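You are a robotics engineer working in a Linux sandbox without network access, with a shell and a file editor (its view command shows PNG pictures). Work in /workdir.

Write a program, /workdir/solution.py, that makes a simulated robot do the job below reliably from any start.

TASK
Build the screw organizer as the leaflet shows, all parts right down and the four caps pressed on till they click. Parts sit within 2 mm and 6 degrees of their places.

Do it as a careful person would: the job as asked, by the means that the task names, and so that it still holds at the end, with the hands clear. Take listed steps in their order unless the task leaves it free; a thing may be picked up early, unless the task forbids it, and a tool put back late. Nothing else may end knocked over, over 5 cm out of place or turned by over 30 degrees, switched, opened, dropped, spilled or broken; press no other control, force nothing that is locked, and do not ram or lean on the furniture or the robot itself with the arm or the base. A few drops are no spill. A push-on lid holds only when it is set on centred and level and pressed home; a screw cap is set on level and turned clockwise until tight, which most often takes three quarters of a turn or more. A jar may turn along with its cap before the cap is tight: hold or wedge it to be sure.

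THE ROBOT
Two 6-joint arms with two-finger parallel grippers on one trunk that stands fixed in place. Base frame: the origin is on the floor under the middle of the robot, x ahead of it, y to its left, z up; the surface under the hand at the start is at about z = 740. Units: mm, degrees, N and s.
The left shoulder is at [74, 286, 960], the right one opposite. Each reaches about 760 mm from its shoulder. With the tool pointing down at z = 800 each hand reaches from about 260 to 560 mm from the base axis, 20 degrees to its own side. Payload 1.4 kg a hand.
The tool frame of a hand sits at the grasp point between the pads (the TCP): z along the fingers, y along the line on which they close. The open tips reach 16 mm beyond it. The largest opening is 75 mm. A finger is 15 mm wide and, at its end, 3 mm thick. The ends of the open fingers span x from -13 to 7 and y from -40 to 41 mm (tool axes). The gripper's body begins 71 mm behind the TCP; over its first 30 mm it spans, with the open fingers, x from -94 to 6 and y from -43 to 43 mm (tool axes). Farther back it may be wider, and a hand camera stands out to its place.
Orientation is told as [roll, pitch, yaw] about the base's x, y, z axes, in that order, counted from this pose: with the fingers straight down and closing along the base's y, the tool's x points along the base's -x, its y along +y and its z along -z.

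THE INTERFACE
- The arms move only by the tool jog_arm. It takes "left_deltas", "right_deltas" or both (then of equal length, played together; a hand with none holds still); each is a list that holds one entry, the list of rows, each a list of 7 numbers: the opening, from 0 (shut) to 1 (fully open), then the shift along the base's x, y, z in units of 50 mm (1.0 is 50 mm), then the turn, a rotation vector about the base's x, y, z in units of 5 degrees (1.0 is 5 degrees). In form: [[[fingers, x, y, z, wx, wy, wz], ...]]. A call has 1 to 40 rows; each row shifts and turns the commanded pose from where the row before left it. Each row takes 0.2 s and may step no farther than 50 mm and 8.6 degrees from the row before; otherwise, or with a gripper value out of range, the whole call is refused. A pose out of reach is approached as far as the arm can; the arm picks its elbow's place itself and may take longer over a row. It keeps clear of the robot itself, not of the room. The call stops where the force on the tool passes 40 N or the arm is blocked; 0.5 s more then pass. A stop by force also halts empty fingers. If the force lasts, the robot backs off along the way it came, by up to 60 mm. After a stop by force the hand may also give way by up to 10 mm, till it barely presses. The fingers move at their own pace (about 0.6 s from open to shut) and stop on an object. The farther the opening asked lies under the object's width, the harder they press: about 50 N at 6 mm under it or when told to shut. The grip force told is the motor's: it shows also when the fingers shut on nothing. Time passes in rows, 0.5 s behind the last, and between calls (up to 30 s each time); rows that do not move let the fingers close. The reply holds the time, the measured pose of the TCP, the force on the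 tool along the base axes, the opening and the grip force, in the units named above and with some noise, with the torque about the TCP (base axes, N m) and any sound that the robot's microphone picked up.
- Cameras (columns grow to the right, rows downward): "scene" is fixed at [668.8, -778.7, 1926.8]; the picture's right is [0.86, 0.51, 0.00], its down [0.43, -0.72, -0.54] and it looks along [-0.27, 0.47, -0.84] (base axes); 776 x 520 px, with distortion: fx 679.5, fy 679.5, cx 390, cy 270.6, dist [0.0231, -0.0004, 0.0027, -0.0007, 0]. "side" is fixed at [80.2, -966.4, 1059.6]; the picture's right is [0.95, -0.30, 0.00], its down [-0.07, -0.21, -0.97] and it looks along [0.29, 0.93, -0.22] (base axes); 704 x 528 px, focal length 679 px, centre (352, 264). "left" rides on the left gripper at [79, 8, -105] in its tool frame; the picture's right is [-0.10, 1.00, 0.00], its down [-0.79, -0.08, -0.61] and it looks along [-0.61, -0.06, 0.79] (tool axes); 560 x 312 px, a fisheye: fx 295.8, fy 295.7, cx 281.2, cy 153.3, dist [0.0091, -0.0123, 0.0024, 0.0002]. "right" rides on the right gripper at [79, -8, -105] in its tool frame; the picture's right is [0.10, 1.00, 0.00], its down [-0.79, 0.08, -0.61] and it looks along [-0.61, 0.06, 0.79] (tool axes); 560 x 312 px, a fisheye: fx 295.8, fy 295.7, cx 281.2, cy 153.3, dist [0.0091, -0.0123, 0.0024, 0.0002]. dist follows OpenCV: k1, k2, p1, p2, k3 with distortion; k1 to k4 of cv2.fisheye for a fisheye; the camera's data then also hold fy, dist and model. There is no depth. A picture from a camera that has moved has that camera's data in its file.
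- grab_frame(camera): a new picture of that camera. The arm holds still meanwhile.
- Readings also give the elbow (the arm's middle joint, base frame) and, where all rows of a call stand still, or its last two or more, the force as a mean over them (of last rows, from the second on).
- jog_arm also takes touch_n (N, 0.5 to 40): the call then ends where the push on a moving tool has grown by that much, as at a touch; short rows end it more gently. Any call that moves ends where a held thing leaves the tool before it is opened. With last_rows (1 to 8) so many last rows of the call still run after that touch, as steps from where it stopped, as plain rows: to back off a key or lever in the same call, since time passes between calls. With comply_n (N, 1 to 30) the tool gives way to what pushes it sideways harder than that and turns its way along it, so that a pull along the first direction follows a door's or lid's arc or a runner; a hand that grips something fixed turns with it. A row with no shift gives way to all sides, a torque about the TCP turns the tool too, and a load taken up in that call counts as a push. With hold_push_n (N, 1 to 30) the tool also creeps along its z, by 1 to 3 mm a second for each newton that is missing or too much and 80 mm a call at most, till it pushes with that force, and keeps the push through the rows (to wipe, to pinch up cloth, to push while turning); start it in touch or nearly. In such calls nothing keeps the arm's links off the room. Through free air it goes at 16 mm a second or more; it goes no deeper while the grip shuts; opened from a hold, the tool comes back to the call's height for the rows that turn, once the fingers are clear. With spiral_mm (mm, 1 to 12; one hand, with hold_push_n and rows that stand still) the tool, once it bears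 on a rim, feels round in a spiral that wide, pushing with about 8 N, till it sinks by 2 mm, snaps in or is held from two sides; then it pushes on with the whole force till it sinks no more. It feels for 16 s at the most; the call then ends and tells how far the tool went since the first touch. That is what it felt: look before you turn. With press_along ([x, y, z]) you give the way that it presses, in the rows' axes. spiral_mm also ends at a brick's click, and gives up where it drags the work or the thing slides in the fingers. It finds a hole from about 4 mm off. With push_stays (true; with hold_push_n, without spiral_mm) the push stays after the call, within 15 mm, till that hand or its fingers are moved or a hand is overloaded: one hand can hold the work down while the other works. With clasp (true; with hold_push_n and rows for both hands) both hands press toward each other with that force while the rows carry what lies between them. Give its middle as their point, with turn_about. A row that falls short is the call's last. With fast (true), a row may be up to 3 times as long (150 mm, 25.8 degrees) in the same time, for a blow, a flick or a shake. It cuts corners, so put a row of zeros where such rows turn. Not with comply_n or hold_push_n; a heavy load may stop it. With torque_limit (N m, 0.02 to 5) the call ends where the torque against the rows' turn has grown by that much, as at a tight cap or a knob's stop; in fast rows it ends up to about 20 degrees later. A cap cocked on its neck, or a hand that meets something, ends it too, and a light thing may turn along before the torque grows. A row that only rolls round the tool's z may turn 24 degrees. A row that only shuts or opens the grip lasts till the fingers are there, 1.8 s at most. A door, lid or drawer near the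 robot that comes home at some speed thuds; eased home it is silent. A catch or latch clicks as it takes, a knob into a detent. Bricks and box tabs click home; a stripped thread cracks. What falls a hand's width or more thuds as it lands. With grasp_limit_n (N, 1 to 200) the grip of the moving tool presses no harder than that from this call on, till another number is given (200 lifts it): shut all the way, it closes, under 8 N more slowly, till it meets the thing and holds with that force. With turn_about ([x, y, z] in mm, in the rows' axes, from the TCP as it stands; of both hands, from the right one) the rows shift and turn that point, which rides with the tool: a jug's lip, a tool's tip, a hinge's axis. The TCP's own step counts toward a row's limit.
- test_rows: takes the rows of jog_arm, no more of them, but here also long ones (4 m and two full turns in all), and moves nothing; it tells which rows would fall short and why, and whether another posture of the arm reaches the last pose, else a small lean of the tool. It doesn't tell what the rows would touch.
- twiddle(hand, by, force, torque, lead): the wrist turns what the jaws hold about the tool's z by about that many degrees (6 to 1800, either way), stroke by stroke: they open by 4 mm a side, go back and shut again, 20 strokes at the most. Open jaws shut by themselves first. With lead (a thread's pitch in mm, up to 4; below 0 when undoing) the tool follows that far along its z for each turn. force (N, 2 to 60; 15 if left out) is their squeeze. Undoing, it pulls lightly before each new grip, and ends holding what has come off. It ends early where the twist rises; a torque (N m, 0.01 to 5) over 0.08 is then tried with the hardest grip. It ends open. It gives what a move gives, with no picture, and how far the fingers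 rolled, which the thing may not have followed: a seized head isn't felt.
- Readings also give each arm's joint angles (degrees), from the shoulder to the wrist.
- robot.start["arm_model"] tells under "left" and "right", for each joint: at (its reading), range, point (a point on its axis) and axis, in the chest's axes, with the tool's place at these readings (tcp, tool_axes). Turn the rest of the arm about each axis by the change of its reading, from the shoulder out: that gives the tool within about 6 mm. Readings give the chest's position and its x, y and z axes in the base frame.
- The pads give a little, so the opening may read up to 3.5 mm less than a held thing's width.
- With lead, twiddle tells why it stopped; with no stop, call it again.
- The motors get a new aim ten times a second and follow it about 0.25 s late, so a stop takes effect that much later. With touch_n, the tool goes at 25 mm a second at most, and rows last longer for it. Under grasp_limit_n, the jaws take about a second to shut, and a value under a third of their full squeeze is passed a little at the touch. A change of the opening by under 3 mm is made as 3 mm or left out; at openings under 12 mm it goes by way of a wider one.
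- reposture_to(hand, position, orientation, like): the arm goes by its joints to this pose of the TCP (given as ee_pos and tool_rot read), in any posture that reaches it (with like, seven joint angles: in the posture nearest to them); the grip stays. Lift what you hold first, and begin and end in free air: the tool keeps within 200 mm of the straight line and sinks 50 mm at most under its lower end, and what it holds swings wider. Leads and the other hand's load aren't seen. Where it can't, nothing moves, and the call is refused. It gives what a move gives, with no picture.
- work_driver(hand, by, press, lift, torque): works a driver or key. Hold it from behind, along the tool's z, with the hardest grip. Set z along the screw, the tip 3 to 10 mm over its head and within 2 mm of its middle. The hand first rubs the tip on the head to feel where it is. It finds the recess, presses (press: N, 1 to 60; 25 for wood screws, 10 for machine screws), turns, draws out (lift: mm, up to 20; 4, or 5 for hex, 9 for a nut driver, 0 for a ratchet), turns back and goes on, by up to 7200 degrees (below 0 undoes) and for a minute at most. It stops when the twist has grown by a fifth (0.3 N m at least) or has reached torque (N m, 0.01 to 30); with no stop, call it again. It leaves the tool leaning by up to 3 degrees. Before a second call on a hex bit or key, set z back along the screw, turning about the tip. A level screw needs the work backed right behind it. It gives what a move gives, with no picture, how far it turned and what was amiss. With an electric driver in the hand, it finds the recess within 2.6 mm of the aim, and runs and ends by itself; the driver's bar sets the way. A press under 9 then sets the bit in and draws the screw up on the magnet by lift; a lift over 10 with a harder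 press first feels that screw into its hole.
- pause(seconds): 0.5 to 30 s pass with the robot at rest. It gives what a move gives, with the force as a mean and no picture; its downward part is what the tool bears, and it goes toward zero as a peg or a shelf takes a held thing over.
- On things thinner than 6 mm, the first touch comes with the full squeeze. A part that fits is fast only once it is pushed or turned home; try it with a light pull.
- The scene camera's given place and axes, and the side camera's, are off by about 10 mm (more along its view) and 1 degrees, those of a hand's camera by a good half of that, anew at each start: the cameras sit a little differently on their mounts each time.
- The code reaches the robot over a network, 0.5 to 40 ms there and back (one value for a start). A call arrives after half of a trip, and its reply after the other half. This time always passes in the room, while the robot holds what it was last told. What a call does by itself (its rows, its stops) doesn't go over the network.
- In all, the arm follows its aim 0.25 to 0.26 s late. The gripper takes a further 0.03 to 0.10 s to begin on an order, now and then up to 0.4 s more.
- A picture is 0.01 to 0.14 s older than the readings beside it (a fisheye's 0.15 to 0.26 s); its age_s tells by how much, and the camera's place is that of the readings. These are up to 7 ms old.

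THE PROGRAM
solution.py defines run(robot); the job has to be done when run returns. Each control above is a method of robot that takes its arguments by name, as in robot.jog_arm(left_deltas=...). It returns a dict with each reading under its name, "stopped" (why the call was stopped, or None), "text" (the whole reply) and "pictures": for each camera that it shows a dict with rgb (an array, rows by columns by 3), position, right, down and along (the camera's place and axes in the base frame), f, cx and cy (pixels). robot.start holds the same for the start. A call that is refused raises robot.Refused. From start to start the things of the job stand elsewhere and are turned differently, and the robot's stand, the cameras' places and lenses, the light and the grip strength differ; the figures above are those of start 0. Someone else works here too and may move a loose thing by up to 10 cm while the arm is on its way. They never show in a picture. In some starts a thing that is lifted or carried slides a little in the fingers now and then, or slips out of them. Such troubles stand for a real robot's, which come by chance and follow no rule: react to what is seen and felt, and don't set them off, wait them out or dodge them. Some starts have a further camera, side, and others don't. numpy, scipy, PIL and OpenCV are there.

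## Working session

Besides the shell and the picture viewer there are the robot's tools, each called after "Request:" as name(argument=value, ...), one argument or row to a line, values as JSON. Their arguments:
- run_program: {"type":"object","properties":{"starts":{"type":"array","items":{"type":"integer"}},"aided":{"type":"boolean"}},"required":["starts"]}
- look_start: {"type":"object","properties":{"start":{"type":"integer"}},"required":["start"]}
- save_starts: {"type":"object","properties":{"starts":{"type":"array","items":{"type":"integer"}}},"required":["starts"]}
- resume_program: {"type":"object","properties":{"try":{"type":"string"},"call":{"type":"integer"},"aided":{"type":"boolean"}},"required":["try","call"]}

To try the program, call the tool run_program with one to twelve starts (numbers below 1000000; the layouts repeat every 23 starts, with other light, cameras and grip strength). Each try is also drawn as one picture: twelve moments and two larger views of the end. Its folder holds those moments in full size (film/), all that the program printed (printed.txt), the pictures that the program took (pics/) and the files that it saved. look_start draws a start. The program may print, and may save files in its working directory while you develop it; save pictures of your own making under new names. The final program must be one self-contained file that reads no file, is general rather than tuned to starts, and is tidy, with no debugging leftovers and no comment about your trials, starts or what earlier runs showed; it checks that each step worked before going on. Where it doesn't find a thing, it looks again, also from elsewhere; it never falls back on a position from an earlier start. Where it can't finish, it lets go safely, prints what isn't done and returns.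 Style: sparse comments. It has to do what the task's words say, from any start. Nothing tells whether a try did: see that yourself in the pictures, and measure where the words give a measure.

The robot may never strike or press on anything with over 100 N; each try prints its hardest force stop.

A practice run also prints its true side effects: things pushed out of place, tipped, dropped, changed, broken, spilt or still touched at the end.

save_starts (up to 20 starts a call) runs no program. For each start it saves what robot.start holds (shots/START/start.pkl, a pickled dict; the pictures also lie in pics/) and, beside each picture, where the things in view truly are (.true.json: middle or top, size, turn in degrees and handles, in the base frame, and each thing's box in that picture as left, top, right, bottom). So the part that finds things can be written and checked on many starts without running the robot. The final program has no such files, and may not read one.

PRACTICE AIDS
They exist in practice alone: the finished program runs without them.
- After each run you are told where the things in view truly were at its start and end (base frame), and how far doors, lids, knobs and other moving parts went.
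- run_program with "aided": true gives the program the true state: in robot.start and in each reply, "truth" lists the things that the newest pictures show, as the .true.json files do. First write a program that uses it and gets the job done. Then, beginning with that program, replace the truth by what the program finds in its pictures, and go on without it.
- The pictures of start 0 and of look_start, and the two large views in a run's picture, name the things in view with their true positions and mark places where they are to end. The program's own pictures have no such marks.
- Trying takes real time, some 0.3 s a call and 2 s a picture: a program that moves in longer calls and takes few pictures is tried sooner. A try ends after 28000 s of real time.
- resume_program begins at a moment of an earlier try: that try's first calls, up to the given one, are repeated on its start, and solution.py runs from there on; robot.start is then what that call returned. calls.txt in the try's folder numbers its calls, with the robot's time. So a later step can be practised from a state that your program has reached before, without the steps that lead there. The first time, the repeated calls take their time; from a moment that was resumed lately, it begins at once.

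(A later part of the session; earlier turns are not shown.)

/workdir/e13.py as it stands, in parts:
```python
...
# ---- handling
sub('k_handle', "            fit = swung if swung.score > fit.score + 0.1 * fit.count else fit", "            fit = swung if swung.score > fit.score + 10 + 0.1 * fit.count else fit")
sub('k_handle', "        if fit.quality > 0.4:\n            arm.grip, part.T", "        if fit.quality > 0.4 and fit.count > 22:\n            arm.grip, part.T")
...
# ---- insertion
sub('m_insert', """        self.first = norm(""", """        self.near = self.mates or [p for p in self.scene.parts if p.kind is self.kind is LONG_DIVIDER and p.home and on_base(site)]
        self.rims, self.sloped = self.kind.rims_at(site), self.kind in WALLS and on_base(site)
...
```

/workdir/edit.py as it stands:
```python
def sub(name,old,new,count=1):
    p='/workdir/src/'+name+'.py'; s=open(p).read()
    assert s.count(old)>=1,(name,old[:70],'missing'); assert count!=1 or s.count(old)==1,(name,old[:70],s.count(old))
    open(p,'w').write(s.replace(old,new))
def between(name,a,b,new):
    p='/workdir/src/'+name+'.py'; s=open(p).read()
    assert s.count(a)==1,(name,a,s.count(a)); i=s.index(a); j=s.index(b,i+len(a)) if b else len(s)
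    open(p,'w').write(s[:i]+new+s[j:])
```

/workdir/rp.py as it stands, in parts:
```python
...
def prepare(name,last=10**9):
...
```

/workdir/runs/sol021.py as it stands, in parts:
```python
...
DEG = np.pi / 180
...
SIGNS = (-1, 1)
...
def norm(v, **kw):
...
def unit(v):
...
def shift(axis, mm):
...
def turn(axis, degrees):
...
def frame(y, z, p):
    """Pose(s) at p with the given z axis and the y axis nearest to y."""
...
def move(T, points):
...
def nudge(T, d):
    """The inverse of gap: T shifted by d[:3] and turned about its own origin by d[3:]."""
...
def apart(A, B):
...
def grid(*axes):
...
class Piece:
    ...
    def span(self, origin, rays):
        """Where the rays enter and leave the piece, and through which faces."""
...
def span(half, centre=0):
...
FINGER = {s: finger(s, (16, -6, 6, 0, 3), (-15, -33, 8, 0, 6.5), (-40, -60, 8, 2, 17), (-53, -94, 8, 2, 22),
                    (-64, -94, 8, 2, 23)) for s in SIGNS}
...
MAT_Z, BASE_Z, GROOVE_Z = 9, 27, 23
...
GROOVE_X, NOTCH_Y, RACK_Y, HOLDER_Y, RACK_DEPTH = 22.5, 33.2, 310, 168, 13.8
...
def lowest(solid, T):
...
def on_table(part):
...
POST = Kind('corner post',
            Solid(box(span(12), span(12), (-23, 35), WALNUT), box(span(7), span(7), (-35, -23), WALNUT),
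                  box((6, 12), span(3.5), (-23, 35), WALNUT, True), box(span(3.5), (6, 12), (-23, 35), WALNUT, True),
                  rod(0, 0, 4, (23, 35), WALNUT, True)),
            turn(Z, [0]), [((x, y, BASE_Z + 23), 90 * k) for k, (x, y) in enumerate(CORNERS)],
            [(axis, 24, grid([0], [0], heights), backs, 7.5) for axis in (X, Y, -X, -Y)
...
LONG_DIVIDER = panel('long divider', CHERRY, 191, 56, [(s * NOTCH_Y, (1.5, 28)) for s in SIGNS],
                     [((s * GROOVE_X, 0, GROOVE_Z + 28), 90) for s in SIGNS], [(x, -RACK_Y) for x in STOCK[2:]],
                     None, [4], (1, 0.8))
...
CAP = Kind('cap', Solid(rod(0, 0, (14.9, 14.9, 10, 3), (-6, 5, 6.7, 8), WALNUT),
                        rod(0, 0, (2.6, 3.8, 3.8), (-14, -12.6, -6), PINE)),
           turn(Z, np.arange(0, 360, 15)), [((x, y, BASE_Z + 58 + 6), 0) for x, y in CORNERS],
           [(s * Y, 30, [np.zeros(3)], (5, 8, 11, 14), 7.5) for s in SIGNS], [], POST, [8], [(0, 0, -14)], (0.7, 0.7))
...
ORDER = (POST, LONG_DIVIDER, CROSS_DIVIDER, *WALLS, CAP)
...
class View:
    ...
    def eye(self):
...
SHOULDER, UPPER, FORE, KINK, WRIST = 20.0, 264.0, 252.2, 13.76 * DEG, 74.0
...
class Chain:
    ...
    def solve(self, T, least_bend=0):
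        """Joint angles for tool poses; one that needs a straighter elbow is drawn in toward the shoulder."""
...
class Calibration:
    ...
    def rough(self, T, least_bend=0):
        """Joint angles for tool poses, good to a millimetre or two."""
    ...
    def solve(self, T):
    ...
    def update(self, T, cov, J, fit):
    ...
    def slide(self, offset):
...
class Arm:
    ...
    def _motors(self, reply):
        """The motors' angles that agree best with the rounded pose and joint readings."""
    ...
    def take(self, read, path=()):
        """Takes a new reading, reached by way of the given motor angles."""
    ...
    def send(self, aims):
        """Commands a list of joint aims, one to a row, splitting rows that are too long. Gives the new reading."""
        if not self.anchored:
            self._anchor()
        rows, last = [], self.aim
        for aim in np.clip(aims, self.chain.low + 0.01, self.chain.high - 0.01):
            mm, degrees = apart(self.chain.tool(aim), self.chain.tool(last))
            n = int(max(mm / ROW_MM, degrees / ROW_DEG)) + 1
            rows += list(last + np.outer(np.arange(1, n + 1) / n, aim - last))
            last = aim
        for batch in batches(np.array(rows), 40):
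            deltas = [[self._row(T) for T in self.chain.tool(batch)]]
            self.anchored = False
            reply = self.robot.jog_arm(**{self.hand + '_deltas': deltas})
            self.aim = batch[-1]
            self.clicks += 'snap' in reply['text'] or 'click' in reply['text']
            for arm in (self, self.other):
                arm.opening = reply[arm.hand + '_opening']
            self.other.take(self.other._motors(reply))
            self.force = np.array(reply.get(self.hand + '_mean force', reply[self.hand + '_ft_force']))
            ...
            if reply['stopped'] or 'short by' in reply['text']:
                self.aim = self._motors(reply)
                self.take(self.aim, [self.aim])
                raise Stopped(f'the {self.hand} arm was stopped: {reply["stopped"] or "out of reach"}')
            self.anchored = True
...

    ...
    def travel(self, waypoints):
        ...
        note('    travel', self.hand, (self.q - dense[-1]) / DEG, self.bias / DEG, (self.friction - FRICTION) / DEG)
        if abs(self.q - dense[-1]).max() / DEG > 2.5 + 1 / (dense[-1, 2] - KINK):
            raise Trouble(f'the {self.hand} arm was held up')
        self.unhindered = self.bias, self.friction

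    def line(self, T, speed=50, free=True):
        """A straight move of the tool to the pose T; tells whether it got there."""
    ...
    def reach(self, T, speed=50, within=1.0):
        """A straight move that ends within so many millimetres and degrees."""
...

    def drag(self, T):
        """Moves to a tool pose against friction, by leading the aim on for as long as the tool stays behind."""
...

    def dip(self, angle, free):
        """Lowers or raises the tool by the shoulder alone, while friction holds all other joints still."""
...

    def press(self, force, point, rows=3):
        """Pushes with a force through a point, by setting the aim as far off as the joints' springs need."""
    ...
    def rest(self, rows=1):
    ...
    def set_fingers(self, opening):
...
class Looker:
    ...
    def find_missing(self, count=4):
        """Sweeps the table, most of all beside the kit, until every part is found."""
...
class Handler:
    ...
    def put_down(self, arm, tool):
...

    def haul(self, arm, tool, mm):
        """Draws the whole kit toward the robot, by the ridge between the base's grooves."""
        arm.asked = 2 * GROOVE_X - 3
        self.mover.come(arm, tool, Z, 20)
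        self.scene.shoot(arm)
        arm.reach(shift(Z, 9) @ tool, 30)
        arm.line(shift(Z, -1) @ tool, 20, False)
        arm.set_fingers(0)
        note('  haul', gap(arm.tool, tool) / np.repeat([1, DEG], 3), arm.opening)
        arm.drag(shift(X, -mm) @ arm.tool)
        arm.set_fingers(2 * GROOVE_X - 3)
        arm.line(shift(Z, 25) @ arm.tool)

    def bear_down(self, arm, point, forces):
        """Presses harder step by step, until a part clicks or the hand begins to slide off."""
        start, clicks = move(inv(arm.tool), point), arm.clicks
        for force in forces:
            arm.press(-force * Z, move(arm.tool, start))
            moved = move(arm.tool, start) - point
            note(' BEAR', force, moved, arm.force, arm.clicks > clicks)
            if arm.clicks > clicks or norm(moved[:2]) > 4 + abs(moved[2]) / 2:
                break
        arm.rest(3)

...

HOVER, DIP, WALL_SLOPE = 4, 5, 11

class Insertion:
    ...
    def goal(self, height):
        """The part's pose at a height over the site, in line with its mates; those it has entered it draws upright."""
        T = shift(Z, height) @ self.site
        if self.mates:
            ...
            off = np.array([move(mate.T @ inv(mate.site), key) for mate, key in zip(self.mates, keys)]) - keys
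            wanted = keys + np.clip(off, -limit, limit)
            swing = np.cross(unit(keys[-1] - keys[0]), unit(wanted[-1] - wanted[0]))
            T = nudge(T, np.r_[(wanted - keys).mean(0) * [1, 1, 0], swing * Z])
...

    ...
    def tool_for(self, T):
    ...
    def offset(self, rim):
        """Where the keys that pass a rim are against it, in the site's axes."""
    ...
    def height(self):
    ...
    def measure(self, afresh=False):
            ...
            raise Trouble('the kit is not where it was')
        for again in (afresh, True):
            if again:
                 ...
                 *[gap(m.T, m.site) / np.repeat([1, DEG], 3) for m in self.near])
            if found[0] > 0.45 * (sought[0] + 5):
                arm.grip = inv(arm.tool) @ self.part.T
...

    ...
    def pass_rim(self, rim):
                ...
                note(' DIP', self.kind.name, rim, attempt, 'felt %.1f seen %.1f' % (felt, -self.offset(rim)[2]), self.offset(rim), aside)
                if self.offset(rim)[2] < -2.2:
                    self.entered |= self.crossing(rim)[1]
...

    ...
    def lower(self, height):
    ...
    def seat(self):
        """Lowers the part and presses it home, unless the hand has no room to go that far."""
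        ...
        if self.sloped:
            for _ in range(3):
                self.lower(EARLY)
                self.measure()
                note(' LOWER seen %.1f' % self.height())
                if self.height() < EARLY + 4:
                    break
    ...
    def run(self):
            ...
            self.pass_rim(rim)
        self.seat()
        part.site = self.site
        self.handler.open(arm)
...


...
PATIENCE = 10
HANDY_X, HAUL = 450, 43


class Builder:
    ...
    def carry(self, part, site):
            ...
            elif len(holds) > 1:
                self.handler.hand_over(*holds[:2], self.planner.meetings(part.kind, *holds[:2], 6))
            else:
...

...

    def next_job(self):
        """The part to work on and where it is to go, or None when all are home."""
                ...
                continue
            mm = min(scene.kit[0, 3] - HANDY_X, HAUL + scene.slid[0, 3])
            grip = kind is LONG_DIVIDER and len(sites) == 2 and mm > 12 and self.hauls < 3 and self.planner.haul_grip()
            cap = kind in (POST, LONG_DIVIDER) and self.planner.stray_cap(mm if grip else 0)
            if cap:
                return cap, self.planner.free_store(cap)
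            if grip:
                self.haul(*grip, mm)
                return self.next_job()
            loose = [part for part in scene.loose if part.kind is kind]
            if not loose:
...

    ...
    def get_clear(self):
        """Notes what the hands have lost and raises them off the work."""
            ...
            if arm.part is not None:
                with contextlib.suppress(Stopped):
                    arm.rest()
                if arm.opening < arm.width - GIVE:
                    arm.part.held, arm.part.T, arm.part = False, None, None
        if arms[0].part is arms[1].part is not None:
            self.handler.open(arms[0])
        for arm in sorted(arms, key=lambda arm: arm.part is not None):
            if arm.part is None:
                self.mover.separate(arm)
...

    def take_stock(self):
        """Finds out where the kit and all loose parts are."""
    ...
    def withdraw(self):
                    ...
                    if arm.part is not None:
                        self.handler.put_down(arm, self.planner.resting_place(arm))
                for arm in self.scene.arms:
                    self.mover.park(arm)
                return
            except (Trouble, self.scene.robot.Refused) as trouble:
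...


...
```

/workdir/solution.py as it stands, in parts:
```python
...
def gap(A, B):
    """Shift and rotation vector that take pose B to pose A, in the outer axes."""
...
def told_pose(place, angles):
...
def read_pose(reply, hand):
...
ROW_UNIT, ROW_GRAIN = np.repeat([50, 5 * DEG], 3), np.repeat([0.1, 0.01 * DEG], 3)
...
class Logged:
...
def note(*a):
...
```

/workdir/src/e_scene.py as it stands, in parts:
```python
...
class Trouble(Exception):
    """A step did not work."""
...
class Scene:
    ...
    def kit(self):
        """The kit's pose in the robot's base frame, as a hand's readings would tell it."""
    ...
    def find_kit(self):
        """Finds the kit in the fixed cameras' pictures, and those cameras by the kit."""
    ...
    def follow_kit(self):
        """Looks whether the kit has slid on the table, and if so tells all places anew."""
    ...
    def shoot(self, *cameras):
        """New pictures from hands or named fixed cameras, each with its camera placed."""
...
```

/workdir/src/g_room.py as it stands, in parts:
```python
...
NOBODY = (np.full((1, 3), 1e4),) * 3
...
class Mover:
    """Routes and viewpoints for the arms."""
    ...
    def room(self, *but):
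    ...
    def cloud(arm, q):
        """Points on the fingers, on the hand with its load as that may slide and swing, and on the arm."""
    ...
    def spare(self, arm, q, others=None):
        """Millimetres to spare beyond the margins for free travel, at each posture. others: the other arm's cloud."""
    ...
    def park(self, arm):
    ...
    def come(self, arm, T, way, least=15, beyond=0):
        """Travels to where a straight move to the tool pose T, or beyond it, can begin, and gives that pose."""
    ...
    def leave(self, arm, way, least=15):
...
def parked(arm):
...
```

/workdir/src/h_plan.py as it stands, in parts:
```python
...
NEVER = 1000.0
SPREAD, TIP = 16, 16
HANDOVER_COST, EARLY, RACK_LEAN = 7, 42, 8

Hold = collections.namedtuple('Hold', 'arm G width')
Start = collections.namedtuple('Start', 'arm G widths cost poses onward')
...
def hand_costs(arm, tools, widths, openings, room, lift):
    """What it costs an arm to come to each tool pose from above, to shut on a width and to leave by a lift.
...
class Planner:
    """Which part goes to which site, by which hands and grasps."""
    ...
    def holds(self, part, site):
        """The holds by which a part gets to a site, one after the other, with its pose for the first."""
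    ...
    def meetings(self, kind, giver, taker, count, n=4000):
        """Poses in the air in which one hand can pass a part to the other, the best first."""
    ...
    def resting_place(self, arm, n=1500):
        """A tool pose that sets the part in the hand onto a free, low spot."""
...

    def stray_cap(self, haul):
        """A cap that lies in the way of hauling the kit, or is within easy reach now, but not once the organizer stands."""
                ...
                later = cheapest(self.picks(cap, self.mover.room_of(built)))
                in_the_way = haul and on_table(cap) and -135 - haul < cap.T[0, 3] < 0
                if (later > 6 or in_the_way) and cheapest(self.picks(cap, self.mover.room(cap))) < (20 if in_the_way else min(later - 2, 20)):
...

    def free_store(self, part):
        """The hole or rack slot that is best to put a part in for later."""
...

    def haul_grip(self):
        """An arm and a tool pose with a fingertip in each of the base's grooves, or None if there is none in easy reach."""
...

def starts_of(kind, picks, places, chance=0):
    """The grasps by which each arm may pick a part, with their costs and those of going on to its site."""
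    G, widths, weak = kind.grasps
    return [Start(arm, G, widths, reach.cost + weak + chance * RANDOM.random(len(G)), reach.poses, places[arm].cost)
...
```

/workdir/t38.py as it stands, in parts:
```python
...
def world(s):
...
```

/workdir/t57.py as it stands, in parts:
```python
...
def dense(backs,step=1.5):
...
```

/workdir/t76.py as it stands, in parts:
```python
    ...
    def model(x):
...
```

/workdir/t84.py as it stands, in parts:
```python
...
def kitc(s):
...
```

View /workdir/v/a.png

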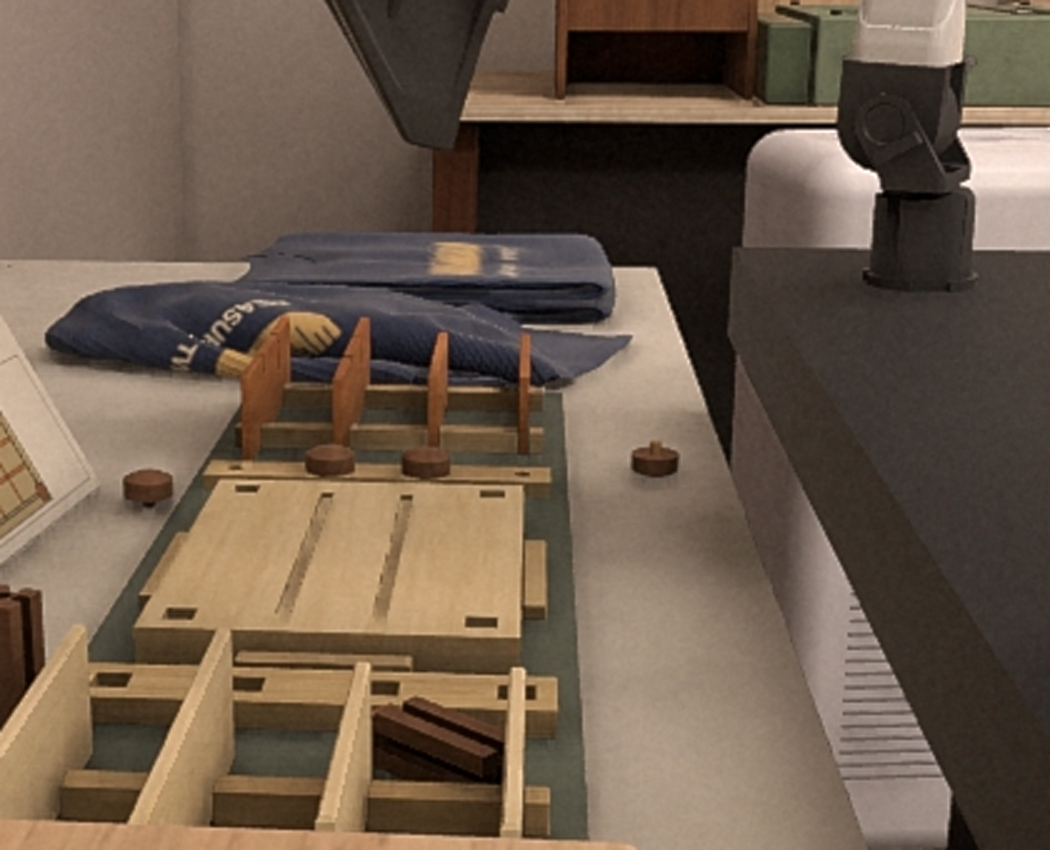

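```bash
cd /workdir && cat build.py && cat > dev/guard.py <<'EOF'
def run(robot):
    robot=Logged(robot)
    for hand,y in (('left',302),('left',230),('left',120),('right',-259)):
        T0=read_pose(robot.start,hand)
        for tilt in (0,10,20,30):
            for z in (762,790,830,880):
                T=told_pose([300,y,z],[0,tilt,0])
                d=gap(T,T0)
                rows=[[0.5,*(d/ROW_UNIT).tolist()]]+[[0.5,-3/50,0,0,0,0,0]]*39
                try: r=robot.test_rows(**{hand+'_deltas':[rows]})
                except Exception as e: r={'text':str(e)}
                note(hand,y,tilt,T[:3,2].round(2),z,r['text'][:400].replace('\n',' | '))
EOF
cp solution.py /tmp/keep.py; python build.py log guard
```

```text
import sys,glob
src=''.join(open(f).read() for f in sorted(glob.glob('/workdir/src/*.py')))
opts=dict(RESUME=None,STEPS=60,MINUTES=70,PLANS={})
for extra in sys.argv[1:]:
    if ':' in extra:
        k,v=extra.split(':')
        for s in k.split(','): opts['PLANS'][int(s)]=v
    elif '=' in extra: k,v=extra.split('='); opts[k]=int(v) if v.isdigit() else '/workdir/runs/'+v
    else: src+='\n\n'+open(f'/workdir/dev/{extra}.py').read()
src+='\n'+''.join(f'{k}={v!r}\n' for k,v in opts.items())
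open('/workdir/solution.py','w').write(src)
compile(src,'solution.py','exec'); print(len(src.splitlines()),'lines')
2840 lines
```

Request:
run_program(
  starts=[132],
)

```text
start 132: the program ran to its end; ended at 2 s after 64 calls; force stops 0; side effects: none; picture: runs/022_start132/film.png
truly, at the start (base frame, mm): corner post middle [339.0, 204.0, 761.0], turned -114.0 degrees; corner post middle [207.0, 302.0, 752.0], turned -93.0 degrees; corner post middle [572.0, 263.0, 775.0], turned -77.0 degrees; corner post middle [519.0, 177.0, 775.0], turned 162.0 degrees; long wall middle [482.0, 290.0, 778.0], turned -90.0 degrees; long wall middle [424.0, 290.0, 778.0], turned -90.0 degrees; short wall middle [366.0, 290.0, 778.0], turned -90.0 degrees; short wall middle [308.0, 291.0, 778.0], turned -90.0 degrees; long divider middle [424.0, -330.0, 777.0], turned -90.0 degrees; cross divider middle [308.0, -330.0, 775.0], turned -90.0 degrees; long divider middle [482.0, -330.0, 777.0], turned -90.0 degrees; cross divider middle [366.0, -330.0, 775.0], turned -90.0 degrees; post cap middle [224.0, -259.0, 751.0], turned 149.0 degrees; post cap middle [366.0, -188.0, 762.0], turned -90.0 degrees; post cap middle [424.0, -188.0, 762.0], turned -90.0 degrees; post cap middle [531.0, -165.0, 751.0], turned 152.0 degrees
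truly, at the end (base frame, mm): corner post middle [339.0, 204.0, 761.0], turned -114.0 degrees; corner post middle [207.0, 302.0, 752.0], turned -93.0 degrees; corner post middle [572.0, 263.0, 775.0], turned -77.0 degrees; corner post middle [519.0, 177.0, 775.0], turned 162.0 degrees; long wall middle [482.0, 290.0, 778.0], turned -90.0 degrees; long wall middle [424.0, 290.0, 778.0], turned -90.0 degrees; short wall middle [366.0, 290.0, 778.0], turned -90.0 degrees; short wall middle [308.0, 291.0, 778.0], turned -90.0 degrees; long divider middle [424.0, -330.0, 777.0], turned -90.0 degrees; cross divider middle [308.0, -330.0, 775.0], turned -90.0 degrees; long divider middle [482.0, -330.0, 777.0], turned -90.0 degrees; cross divider middle [366.0, -330.0, 775.0], turned -90.0 degrees; post cap middle [224.0, -259.0, 751.0], turned 149.0 degrees; post cap middle [366.0, -188.0, 762.0], turned -90.0 degrees; post cap middle [424.0, -188.0, 762.0], turned -90.0 degrees; post cap middle [531.0, -165.0, 751.0], turned 152.0 degrees
```

```bash
cd /workdir && head -3 runs/022_start132/dev.txt; cut -c1-250 runs/022_start132/dev.txt | sed -E 's/(hand|out of reach|approached as far as the arm can|the arm would)//g' | cut -c1-190
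```

```text
left 302 0 [-0. -0. -1.] 762 left hand would fall short: row 34, 35, 36, 37, 38, 39, 40 (row 34: the arm would meet the robot's body; short by 5.0 mm and 0.0 degrees; no clear posture reaches the last pose from here; it does with the tool turned by [-11.0, 11.0, 0.0] degrees about the base axes)
left 302 0 [-0. -0. -1.] 790 left hand would fall short: row 34, 35, 36, 37, 38, 39, 40 (row 34: the arm would meet the robot's body; short by 4.0 mm and 0.0 degrees; no clear posture reaches the last pose from here; it does with the tool turned by [-21.0, 21.0, 0.0] degrees about the base axes)
left 302 0 [-0. -0. -1.] 830 left hand would fall short: row 26, 27, 28, 29, 30, 31, 32, 33, 34, 35, 36, 37, 38, 39, 40 (row 26: the arm would meet the robot's body; short by 4.0 mm and 0.0 degrees; no clear posture reaches the last pose from here; it does with the tool turned by [-30.0, 0.0, 0.0] degrees about the base axes)
left 302 0 [-0. -0. -1.] 762 left  would fall short: row 34, 35, 36, 37, 38, 39, 40 (row 34:  meet the robot's body; short by 5.0 mm and 0.0 degrees; no clear posture reaches the last pose f
left 302 0 [-0. -0. -1.] 790 left  would fall short: row 34, 35, 36, 37, 38, 39, 40 (row 34:  meet the robot's body; short by 4.0 mm and 0.0 degrees; no clear posture reaches the last pose f
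left 302 0 [-0. -0. -1.] 830 left  would fall short: row 26, 27, 28, 29, 30, 31, 32, 33, 34, 35, 36, 37, 38, 39, 40 (row 26:  meet the robot's body; short by 4.0 mm and 0.0 degrees; no clear
left 302 0 [-0. -0. -1.] 880 left  would fall short: row 29, 30, 31, 32, 33, 34, 35, 36, 37, 38, 39, 40 (row 29:  meet the robot's body; short by 5.0 mm and 0.0 degrees; no clear posture rea
left 302 10 [-0.17 -0.   -0.98] 762 every row is in reach
left 302 10 [-0.17 -0.   -0.98] 790 left  would fall short: row 37, 38, 39, 40 (row 37:  meet the robot's body; short by 6.0 mm and 0.0 degrees; no clear posture reaches the last pose from h
left 302 10 [-0.17 -0.   -0.98] 830 left  would fall short: row 34, 35, 36, 37, 38, 39, 40 (row 34:  meet the robot's body; short by 5.0 mm and 0.0 degrees; no clear posture reaches the last
left 302 10 [-0.17 -0.   -0.98] 880 left  would fall short: row 36, 37, 38, 39, 40 (row 36:  meet the robot's body; short by 5.0 mm and 0.0 degrees; no clear posture reaches the last pose fr
left 302 20 [-0.34 -0.   -0.94] 762 every row is in reach
left 302 20 [-0.34 -0.   -0.94] 790 every row is in reach
left 302 20 [-0.34 -0.   -0.94] 830 every row is in reach
left 302 20 [-0.34 -0.   -0.94] 880 every row is in reach
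left 302 30 [-0.5  -0.   -0.87] 762 every row is in reach
left 302 30 [-0.5  -0.   -0.87] 790 every row is in reach
left 302 30 [-0.5  -0.   -0.87] 830 every row is in reach
left 302 30 [-0.5  -0.   -0.87] 880 every row is in reach
left 230 0 [-0. -0. -1.] 762 left  would fall short: row 37, 38, 39, 40 (row 37:  meet the robot's body; short by 6.0 mm and 0.0 degrees; no clear posture reaches the last pose from here; it
left 230 0 [-0. -0. -1.] 790 every row is in reach
left 230 0 [-0. -0. -1.] 830 left  would fall short: row 36, 37, 38, 39, 40 (row 36:  meet the robot's body; short by 6.0 mm and 0.0 degrees; no clear posture reaches the last pose from here
left 230 0 [-0. -0. -1.] 880 every row is in reach
left 230 10 [-0.17 -0.   -0.98] 762 every row is in reach
left 230 10 [-0.17 -0.   -0.98] 790 every row is in reach
left 230 10 [-0.17 -0.   -0.98] 830 every row is in reach
left 230 10 [-0.17 -0.   -0.98] 880 every row is in reach
left 230 20 [-0.34 -0.   -0.94] 762 every row is in reach
left 230 20 [-0.34 -0.   -0.94] 790 every row is in reach
left 230 20 [-0.34 -0.   -0.94] 830 every row is in reach
left 230 20 [-0.34 -0.   -0.94] 880 every row is in reach
left 230 30 [-0.5  -0.   -0.87] 762 every row is in reach
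left 230 30 [-0.5  -0.   -0.87] 790 every row is in reach
left 230 30 [-0.5  -0.   -0.87] 830 every row is in reach
left 230 30 [-0.5  -0.   -0.87] 880 every row is in reach
left 120 0 [-0. -0. -1.] 762 every row is in reach
left 120 0 [-0. -0. -1.] 790 every row is in reach
left 120 0 [-0. -0. -1.] 830 every row is in reach
left 120 0 [-0. -0. -1.] 880 every row is in reach
left 120 10 [-0.17 -0.   -0.98] 762 every row is in reach
left 120 10 [-0.17 -0.   -0.98] 790 every row is in reach
left 120 10 [-0.17 -0.   -0.98] 830 every row is in reach
left 120 10 [-0.17 -0.   -0.98] 880 every row is in reach
left 120 20 [-0.34 -0.   -0.94] 762 every row is in reach
left 120 20 [-0.34 -0.   -0.94] 790 every row is in reach
left 120 20 [-0.34 -0.   -0.94] 830 every row is in reach
left 120 20 [-0.34 -0.   -0.94] 880 every row is in reach
left 120 30 [-0.5  -0.   -0.87] 762 every row is in reach
left 120 30 [-0.5  -0.   -0.87] 790 every row is in reach
left 120 30 [-0.5  -0.   -0.87] 830 every row is in reach
left 120 30 [-0.5  -0.   -0.87] 880 every row is in reach
right -259 0 [-0. -0. -1.] 762 right  would fall short: row 35, 36, 37, 38, 39, 40 (row 35:  meet the robot's body; short by 5.0 mm and 0.0 degrees; no clear posture reaches the last pose fr
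right -259 0 [-0. -0. -1.] 790 right  would fall short: row 36, 37, 38, 39, 40 (row 36:  meet the robot's body; short by 4.0 mm and 0.0 degrees; no clear posture reaches the last pose from h
right -259 0 [-0. -0. -1.] 830 right  would fall short: row 28, 29, 30, 31, 32, 33, 34, 35, 36, 37, 38, 39, 40 (row 28:  meet the robot's body; short by 3.0 mm and 0.0 degrees; no clear post
right -259 0 [-0. -0. -1.] 880 right  would fall short: row 32, 33, 34, 35, 36, 37, 38, 39, 40 (row 32:  meet the robot's body; short by 5.0 mm and 0.0 degrees; no clear posture reaches the 
right -259 10 [-0.17 -0.   -0.98] 762 every row is in reach
right -259 10 [-0.17 -0.   -0.98] 790 right  would fall short: row 39, 40 (row 39:  meet the robot's body; short by 4.0 mm and 0.0 degrees; no clear posture reaches the last pose from here; 
right -259 10 [-0.17 -0.   -0.98] 830 right  would fall short: row 36, 37, 38, 39, 40 (row 36:  meet the robot's body; short by 4.0 mm and 0.0 degrees; no clear posture reaches the last pose
right -259 10 [-0.17 -0.   -0.98] 880 right  would fall short: row 39, 40 (row 39:  meet the robot's body; short by 3.0 mm and 0.0 degrees; no clear posture reaches the last pose from here; 
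right -259 20 [-0.34 -0.   -0.94] 762 every row is in reach
right -259 20 [-0.34 -0.   -0.94] 790 every row is in reach
right -259 20 [-0.34 -0.   -0.94] 830 every row is in reach
right -259 20 [-0.34 -0.   -0.94] 880 every row is in reach
right -259 30 [-0.5  -0.   -0.87] 762 every row is in reach
right -259 30 [-0.5  -0.   -0.87] 790 every row is in reach
right -259 30 [-0.5  -0.   -0.87] 830 every row is in reach
right -259 30 [-0.5  -0.   -0.87] 880 every row is in reach
```

```bash
cd /workdir && cat > t95.py <<'EOF'
from rp import *
name,last=sys.argv[1],int(sys.argv[2])
G,rob,go=prepare(name,last); globals().update({k:G[k] for k in('DEG','NOBODY','between','parked','interpolate')})
ho=G['Handler'].hand_over
def hook(self,giver,taker,meetings):
    a,b=giver.arm,taker.arm; st=G['RANDOM'].bit_generator.state
    print('hand_over at',rob.n,len(meetings),'q',(a.q/DEG).round(),'spare here',self.mover.spare(a,a.q[None],NOBODY),'b',(b.q/DEG).round())
    for T in meetings:
        q=a.model.solve(T@giver.G); o=self.mover.cloud(b,parked(b))
        print('  ',(q/DEG).round(),'room %.0f'%a.chain.room(q),self.mover.spare(a,q[None],NOBODY),self.mover.spare(a,q[None],o))
    G['RANDOM'].bit_generator.state=st
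    try: return ho(self,giver,taker,meetings)
    except G['Trouble'] as e: print('   ->',e); raise
G['Handler'].hand_over=hook
go()
EOF
(timeout 500 python t95.py 021_start125 50 > /tmp/a.txt 2>&1 &) ; timeout 500 python t95.py 021_start137 90; cat /tmp/a.txt
```

```text
hand_over at 82 0 q [-10.  58.  58.  15.   6.  10.] spare here [6.82] b [ 9. 49. 65. 32.  5. 10.]
   -> no way to a place where the hands can meet
Trying again: no way to a place where the hands can meet
hand_over at 86 6 q [-10.  58.  58.  15.   6.  10.] spare here [7.01] b [-22.   0.  92.  72.  -0.  -0.]
   [-17.  33. 111.  -6.  44. -89.] room 29 [25.49] [25.49]
   [ -2.  14. 130.  45.  56. -91.] room 27 [28.] [28.]
   [-17.  40.  94.   8.  42. -95.] room 23 [28.] [28.]
   [-12.  26. 107.  32.  55. -81.] room 29 [28.] [28.]
   [  0.  15. 128. -16.  48. -93.] room 25 [28.] [28.]
   [-14.  33.  90.  24.  35. -64.] room 33 [28.] [28.]
home 1
hand_over at 38 0 q [-6. 61. 60. 18.  0. -6.] spare here [19.59] b [22. -0. 92. 72. -0. -0.]
   -> no way to a place where the hands can meet
Trying again: no way to a place where the hands can meet
hand_over at 41 0 q [-6. 61. 60. 18.  0. -6.] spare here [19.65] b [22. -0. 92. 72. -0. -0.]
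   -> no way to a place where the hands can meet
Trying again: no way to a place where the hands can meet
hand_over at 44 0 q [-6. 61. 60. 18.  0. -6.] spare here [19.98] b [22. -0. 92. 72. -0. -0.]
   -> no way to a place where the hands can meet
Trying again: no way to a place where the hands can meet
hand_over at 47 6 q [-6. 61. 60. 18.  0. -6.] spare here [20.39] b [22. -0. 92. 72. -0. -0.]
   [ 10.  37. 112.  60. -57.  95.] room 23 [28.] [28.]
   [ 15.  48.  81.  37. -66. 106.] room 12 [28.] [28.]
   [ 18.  34.  78.  51. -14. 107.] room 11 [28.] [28.]
   [ 34.  38.  59.  65. -30. 104.] room 14 [28.] [28.]
   [ -1.  38. 108.  55. -72.  60.] room 12 [28.] [28.]
   [ 11.  26. 137.  -9. -71. 112.] room 6 [28.] [28.]
home 0
```

```bash
cd /workdir && for s in 117 119 125; do grep -B7 "not seen in the hand" runs/021_start$s/dev.txt | grep -E "bundle|regrip|TROUBLE|DIP" | cut -c1-190; done; echo; cat runs/021_start1{17,18,19,22,25,27}/dev.txt | awk '/^holds/{k=$2} k=="cap" && /bundle/' | sed -E 's/.*bundle \[ *([0-9.]+).*/\1/' | sort -n | awk '{a[NR]=$1} END{for(i=1;i<=20;i++) printf "%s ",a[i]; print "... median", a[int(NR/2)], NR}'
```

```text
   bundle [0.38 0.65] [ 0.44 -0.11 -1.33  0.27  0.91  0.41] [-0.07  0.34 -0.1  -0.2  -0.34 -0.88]
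  regrip [ 0.06 -0.34 -0.01 -0.03 -0.4   0.01] q 0.44 n 52 grip [ 0.73 -0.1  -1.31  0.18  0.8   0.07]
   bundle [0.38 0.65] [ 0.67 -0.03 -1.33  0.35  0.34  0.43] [-0.06  0.33 -0.09 -0.19 -0.35 -0.92]
TROUBLE the cap is not seen in the hand
   bundle [0.52 0.64] [ 0.71  0.52 -1.97  0.54 -0.43 -0.05] [ 0.    0.3  -0.1  -0.19 -0.36 -0.56]
   bundle [0.43 0.6 ] [ 0.72  0.58 -2.    0.09 -0.04  0.3 ] [-0.37  0.49 -0.04 -0.49 -0.71 -0.58]
  regrip [ 0.06  0.1   0.05 -0.53  0.46  0.18] q 0.40 n 63 grip [ 0.67  0.49 -1.92  0.02  0.03  0.13]
   bundle [0.43 0.61] [ 0.67  0.58 -1.98  0.17  0.07  0.29] [-0.38  0.5  -0.05 -0.49 -0.74 -0.53]
TROUBLE the cap is not seen in the hand
   bundle [0.41 0.71] [ 0.19 -0.51 -0.07 -0.53  1.53  0.16] [-0.33  0.06  0.08 -0.45 -0.22  0.06]
  regrip [ 0.42 -0.45 -0.47 -0.15  0.81  0.05] q 0.42 n 113 grip [ 0.64 -0.35 -0.12 -0.3   1.83  0.35]
   bundle [0.41 0.71] [ 0.23 -0.5  -0.15 -0.5   1.64  0.12] [-0.32  0.05  0.08 -0.41 -0.22  0.08]
TROUBLE the cap is not seen in the hand
   bundle [0.43 0.79] [-0.16 -0.45  0.82 -0.28  0.53  0.59] [-0.32 -0.09 -0.14 -0.14  0.12  0.45]
  regrip [-0.37 -0.17  0.48 -0.18  0.57 -0.48] q 0.42 n 83 grip [-0.04 -0.33  0.84 -0.15  0.76  0.36]
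   bundle [0.43 0.79] [-0.21 -0.46  0.81 -0.29  0.72  0.63] [-0.32 -0.09 -0.13 -0.14  0.12  0.45]
TROUBLE the cap is not seen in the hand
  regrip [-0.73  0.03  0.48  0.2  11.53 -0.96] q 0.32 n 73 grip [-0.26 -0.31  0.5   0.53 11.43 -0.68]
   bundle [0.29 0.14] [ 0.37 -0.26  0.63  0.08  1.2  -0.28] [ 0.77  0.26 -0.03 -0.28  1.05 -0.27]
  regrip [-0.8  -0.05  0.55  0.14 11.31 -0.65] q 0.33 n 74 grip [-0.32 -0.38  0.56  0.47 11.21 -0.37]
   bundle [0.3  0.13] [ 0.39 -0.26  0.67  0.08  1.17 -0.25] [ 1.01  0.1  -0.08 -0.15  1.28 -1.94]
TROUBLE the cap is not seen in the hand
   bundle [0.37] [-2.53 -0.07  0.52 -0.26  1.1   0.45]
  regrip [-0.43 -0.01  0.58  0.08 -0.23  0.04] q 0.40 n 153 grip [-2.36  0.45  0.91 -0.74  0.79  0.06]
   bundle [0.37] [-2.39 -0.1   0.37 -0.27  0.87  0.46]
TROUBLE the corner post is not seen in the hand

0.29 0.3 0.38 0.38 0.41 0.41 0.43 0.43 0.43 0.43 0.47 0.47 0.48 0.49 0.5 0.52 0.53 0.53 0.53 0.54 ... median 0.68 152
```

```bash
cd /workdir && cat > e17.py <<'EOF'
from edit import *
# stops reset both hands
sub('d_arm','''                self.aim = self._motors(reply)
                self.take(self.aim, [self.aim])
''','''                self.aim, self.other.anchored = self._motors(reply), False
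                self.take(self.aim, [self.aim])
''')
sub('d_arm','''        if abs(self.q - dense[-1]).max() / DEG > 2.5 + 1 / (dense[-1, 2] - KINK):
            raise Trouble(f'the {self.hand} arm was held up')
        self.unhindered = self.bias, self.friction
''','''        miss = abs(self.q - dense[-1]).max() / DEG - 1 / (dense[-1, 2] - KINK)
        self.anchored &= miss < 0.7
        if miss > 2.5:
            raise Trouble(f'the {self.hand} arm was held up')
        self.unhindered = self.bias, self.friction
''')
between('d_arm','    def drag(self, T):','    def dip(self','''    def drag(self, way, mm):
        """Draws a heavy thing along, with a force that grows for as long as it stays put."""
        start, force, gone = self.tool[:3, 3], 6, 0
        while gone < mm and force < 22 and self.opening > 10:
            self.press(force * way, self.tool[:3, 3])
            before, gone = gone, (self.tool[:3, 3] - start) @ way
            note('  drag', force, self.tool[:3, 3] - start, gap(self.chain.tool(self.aim), self.chain.tool(self.read))[:3], self.force, self.opening)
            force += 1.5 * (gone - before < 3)
        self.rest(4)

''')
# haul
between('k_handle','    def haul(self','    def bear_down','''    def haul(self, arm, tool, mm):
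        """Slides the mat along x by one of its holders."""
        arm.asked = HOLDER_OPENING
        self.mover.come(arm, tool, Z, 20)
        self.scene.shoot(arm)
        arm.reach(shift(Z, 14) @ tool, 30, 3)
        arm.reach(tool, 25, 1.5)
        try:
            arm.set_fingers(0)
            note('  haul', gap(arm.tool, tool) / np.repeat([1, DEG], 3), arm.opening)
            arm.drag(np.sign(mm) * X, abs(mm))
        finally:
            arm.set_fingers(HOLDER_OPENING)
        self.mover.leave(arm, Z)

''')
sub('k_handle','''        for force in forces:
            arm.press(-force * Z, move(arm.tool, start))
            moved = move(arm.tool, start) - point
            note(' BEAR', force, moved, arm.force, arm.clicks > clicks)
            if arm.clicks > clicks or norm(moved[:2]) > 4 + abs(moved[2]) / 2:
                break
''','''        with contextlib.suppress(Stopped):
            for force in forces:
                arm.press(-force * Z, move(arm.tool, start))
                moved = move(arm.tool, start) - point
                note(' BEAR', force, moved, arm.force, arm.clicks > clicks)
                if arm.clicks > clicks or norm(moved[:2]) > 4 + abs(moved[2]) / 2:
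                    break
''')
sub('h_plan','SPREAD, TIP = 16, 16\n','SPREAD, TIP, HOLDER_OPENING = 16, 16, 52\n')
between('h_plan','    def haul_grip(self):','\n\ndef starts_of','''    def haul_grip(self, side):
        """An arm and a tool pose to grip the holder on one side of the base, or None. Leaning out, the wrist pulls best."""
        flip, x, tilt = grid(SIGNS, np.arange(-90, 81, 10), np.arange(0, 51, 10)).T
        tools = frame(np.outer(flip, Y), turn(Y, -tilt)[:, :3, :3] @ -Z, np.outer(x, X) + side * HOLDER_Y * Y)
        tools[:, 2, 3] = MAT_Z + 2.5 - lowest(FINGER[1], tools)
        widths = np.full(len(tools), HOLDER_OPENING)
        options = [(cost, arm, tool) for arm in self.scene.arms for cost, tool in
                   zip(hand_costs(arm, tools, widths, widths, self.mover.room(), 30) + 5 * np.cos(tilt * DEG), tools)]
        cost, arm, tool = min(options, key=lambda option: option[0])
        note('  haul grip', cost, arm.hand, tool[:3, 3], tool[:3, 2], arm.model.rough(tool) / DEG)
        return (arm, tool) if cost < 15 else None
''')
sub('h_plan','''    def stray_cap(self, haul):''','''    def stray_cap(self, hauling):''')
sub('h_plan','''in_the_way = haul and on_table(cap) and -135 - haul < cap.T[0, 3] < 0''','''in_the_way = hauling and on_table(cap) and -140 - HAUL < move(self.scene.slid, cap.T[:3, 3])[0] < 0''')
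sub('h_plan','HANDOVER_COST, EARLY, RACK_LEAN = 7, 42, 8\n','HANDOVER_COST, EARLY, RACK_LEAN = 7, 42, 8\nFAR_X, HAUL, STRIDE, SLID_LIMIT = 520, 38, 30, 43\n')
sub('p_main','HANDY_X, HAUL = 450, 43\n','')
between('p_main','    def haul(self, arm','    def next_job','''    def stride(self, goal):
        """The grip and the pull that walk the mat toward lying so far ahead of its first place, if it needs one."""
        left = goal - move(self.scene.slid, np.outer(span(HOLDER_Y), Y))[:, 0]
        k = abs(left).argmax()
        grip = abs(left[k]) > 8 and self.planner.haul_grip(SIGNS[k])
        return grip and (*grip, np.clip(left[k], -STRIDE, STRIDE))

    def haul(self, stride):
        self.hauls += 1
        for part in self.scene.loose:
            part.certain &= part.kind is not CAP or apart(part.T, np.array(CAP.stores))[0].min() < 8
        self.handler.haul(*stride)
        self.take_stock()

    def put_mat_back(self):
        """Pushes the mat toward its first place if it has gone far from there."""
        ends = np.outer(span(RACK_Y), Y)
        for _ in range(4):
            self.scene.follow_kit()
            stride = norm(move(self.scene.slid, ends) - ends).max() > SLID_LIMIT and self.stride(0)
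            if not stride:
                return
            self.handler.haul(*stride)

''')
sub('p_main','''            mm = min(scene.kit[0, 3] - HANDY_X, HAUL + scene.slid[0, 3])
            grip = kind is LONG_DIVIDER and len(sites) == 2 and mm > 12 and self.hauls < 3 and self.planner.haul_grip()
            cap = kind in (POST, LONG_DIVIDER) and self.planner.stray_cap(mm if grip else 0)
            if cap:
                return cap, self.planner.free_store(cap)
            if grip:
                self.haul(*grip, mm)
                return self.next_job()
''','''            far = kind is LONG_DIVIDER and len(sites) == 2 and scene.kit[0, 3] - scene.slid[0, 3] > FAR_X
            stride = far and self.hauls < 6 and self.stride(-HAUL)
            cap = kind in (POST, LONG_DIVIDER) and self.planner.stray_cap(bool(stride))
            if cap:
                return cap, self.planner.free_store(cap)
            if stride:
                self.haul(stride)
                return self.next_job()
''')
sub('p_main','''                        self.handler.put_down(arm, self.planner.resting_place(arm))
''','''                        self.handler.put_down(arm, self.planner.resting_place(arm))
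                if self.scene.mounts:
                    self.put_mat_back()
''')
sub('p_main','''self.planner.meetings(part.kind, *holds[:2], 6))''','''self.planner.meetings(part.kind, *holds[:2], 6, 40000))''')
# insertion
sub('m_insert','HOVER, DIP, WALL_SLOPE = 4, 5, 11','HOVER, DIP, WALL_SLOPE, WALL_OUT = 4, 5, 11, 1.8')
sub('m_insert','''        """The part's pose at a height over the site, in line with its mates; those it has entered it draws upright."""
''','''        """The part's pose at a height over the site, in line with its mates.

        Those that it has entered it draws upright; a wall draws them outward, to pass the dividers' ends.
        """
''')
sub('m_insert','''            wanted = keys + np.clip(off, -limit, limit)
''','''            outward = WALL_OUT * unit(self.site[:3, 3] * [1, 1, 0]) * (self.sloped and height > EARLY)
            wanted = keys + np.clip(off, -limit, limit) + np.outer(self.entered, outward)
''')
sub('m_insert','''        for again in (afresh, True):''','''        for again, share in ((afresh, 0.45), (True, 0.33)):''')
sub('m_insert','''found[0] > 0.45 * (sought[0] + 5)''','''found[0] > share * (sought[0] + 5)''')
sub('m_insert','''                if self.offset(rim)[2] < -2.2:''','''                if self.offset(rim)[2] < (-1.4 if self.sloped and rim and deeper else -2.2):''')
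sub('m_insert','''            for _ in range(3):
                self.lower(EARLY)
''','''            for _ in range(3):
                aside = gap(self.goal(self.height()), self.part.T) * [1, 1, 0, 0, 0, 1]
                arm.line(self.tool_for(nudge(shift(Z, 0.5) @ self.part.T, aside)), 25, False)
                self.lower(EARLY)
''')
sub('m_insert','''        self.seat()
        part.site''','''        with contextlib.suppress(Stopped):
            self.seat()
        part.site''')
EOF
PYTHONPATH=. python e17.py; cat > t90.py <<'EOF'
from t38 import *
for s in (7,10,20,22):
    sc=world(s); mv=Mover(sc); pl=Planner(sc,mv)
    for p,site in zip([p for p in sc.parts if p.kind is POST],POST.sites): p.T=p.site=site; p.home=True
    print(s,kitc(s),[p.T[:2,3].round().tolist() for p in sc.parts if p.kind is CAP])
    for side in SIGNS: pl.haul_grip(side)
    caps=[p for p in sc.parts if p.kind is CAP]
    for p,site in zip(caps,CAP.stores): p.T=site
    pl.haul_grip(-1)
    for kind in ORDER:
        for p,site in zip([p for p in sc.parts if p.kind is kind],kind.sites): p.T=p.site=site; p.home=True
    for a in sc.arms: a.model.slide(shift(X,-45))
    for side in SIGNS: pl.haul_grip(side)
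EOF
python t90.py
```

```text
7 [ 545. -220.] [[123.0, -101.0], [29.0, -168.0], [-29.0, -168.0], [-87.0, -168.0]]
  haul grip 4.568764268868305 right [ -80.   -168.     26.38] [ 0.77  0.   -0.64] [-16.06  31.03 137.61 -38.35 -12.3  -10.48]
  haul grip 4.526606158098116 right [-90.   168.    26.38] [ 0.77  0.   -0.64] [ 39.94  38.58 118.13 -20.06  29.58  28.29]
  haul grip 4.568764268868305 right [ -80.   -168.     26.38] [ 0.77  0.   -0.64] [-16.06  31.03 137.61 -38.35 -12.3  -10.48]
  haul grip 4.807458962895043 right [ -90.   -168.     26.38] [ 0.77  0.   -0.64] [-19.34  25.7  150.37 -45.16 -14.77 -12.71]
  haul grip 4.624238112334638 right [-90.   168.    26.38] [ 0.77  0.   -0.64] [ 44.64  34.25 126.68 -22.1   32.69  32.4 ]
10 [ 545. -220.] [[131.0, -147.0], [29.0, -168.0], [-29.0, -168.0], [-136.0, -214.0]]
  haul grip 4.568900743586484 right [ -80.   -168.     26.38] [ 0.77  0.   -0.64] [-16.06  31.02 137.64 -38.36 -12.3  -10.49]
  haul grip 4.526567542057485 right [-90.   168.    26.38] [ 0.77  0.   -0.64] [ 39.95  38.57 118.15 -20.07  29.59  28.3 ]
  haul grip 4.568900743586484 right [ -80.   -168.     26.38] [ 0.77  0.   -0.64] [-16.06  31.02 137.64 -38.36 -12.3  -10.49]
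  haul grip 4.807752801309752 right [ -90.   -168.     26.38] [ 0.77  0.   -0.64] [-19.34  25.69 150.39 -45.17 -14.78 -12.72]
  haul grip 4.624296900349638 right [-90.   168.    26.38] [ 0.77  0.   -0.64] [ 44.65  34.24 126.7  -22.1   32.7   32.41]
20 [ 545. -220.] [[138.0, -81.0], [29.0, -168.0], [-58.0, -201.0], [-153.0, -120.0]]
  haul grip 5.019957553520295 right [  30.   -168.     27.61] [ 0.64  0.   -0.77] [-11.28  45.51  97.52  -3.55  -7.27  -8.69]
  haul grip 4.52652747155428 right [-90.   168.    26.38] [ 0.77  0.   -0.64] [ 39.96  38.57 118.17 -20.09  29.6   28.31]
  haul grip 4.569036934291894 right [ -80.   -168.     26.38] [ 0.77  0.   -0.64] [-16.07  31.03 137.66 -38.4  -12.31 -10.49]
  haul grip 4.808042179132466 right [ -90.   -168.     26.38] [ 0.77  0.   -0.64] [-19.35  25.71 150.42 -45.21 -14.78 -12.72]
  haul grip 4.624359743322428 right [-90.   168.    26.38] [ 0.77  0.   -0.64] [ 44.66  34.25 126.72 -22.13  32.71  32.42]
22 [ 545. -120.] [[87.0, -168.0], [29.0, -168.0], [-29.0, -168.0], [-126.0, -150.0]]
  haul grip 4.589155415548555 right [ -80.   -168.     26.38] [ 0.77  0.   -0.64] [  2.25  29.94 140.89 -41.62   1.73   1.44]
  haul grip 4.528112422630773 left [-90.   168.    26.38] [ 0.77  0.   -0.64] [-40.4   38.94 117.33 -19.43 -29.9  -28.68]
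  haul grip 4.589155415548555 right [ -80.   -168.     26.38] [ 0.77  0.   -0.64] [  2.25  29.94 140.89 -41.62   1.73   1.44]
  haul grip 4.866971408771163 right [ -90.   -168.     26.38] [ 0.77  0.   -0.64] [  2.74  24.82 154.19 -49.69   2.11   1.76]
  haul grip 4.621558661675147 left [-90.   168.    26.38] [ 0.77  0.   -0.64] [-45.11  34.62 125.85 -21.41 -33.   -32.83]
```

```bash
cd /workdir && cat > dev/haul.py <<'EOF'
def run(robot):
    robot=Logged(robot); b=Builder(robot); sc=b.scene
    try:
        sc.find_kit(); b.looker.find_missing()
        note('kit at',sc.kit[:3,3])
        for goal in (-HAUL,0):
            for _ in range(4):
                s=b.stride(goal)
                if not s: break
                note('STRIDE',s[2],'call',robot.n)
                try: b.handler.haul(*s)
                except Trouble as e: note('TROUBLE',e); b.get_clear()
                sc.follow_kit(); note('slid',gap(sc.slid,np.eye(4))/np.repeat([1,DEG],3),'call',robot.n)
        for a in sc.arms: b.mover.park(a)
    except Exception:
        import traceback; note(traceback.format_exc())
EOF
python build.py log haul; python lint.py
```

```text
2873 lines
unused RESUME
unused STEPS
unused PLANS
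unused MINUTES
attrs never stored ['G', 'HALF', 'SPOTS', 'deadline', 'equations', 'flush', 'format_exc', 'grab_frame', 'jog_arm', 'neighbors', 'onward', 'reposture_to', 'setter', 'simplices', 'suppress', 'time', 'widths']
attrs never read ['flat', 't']
```

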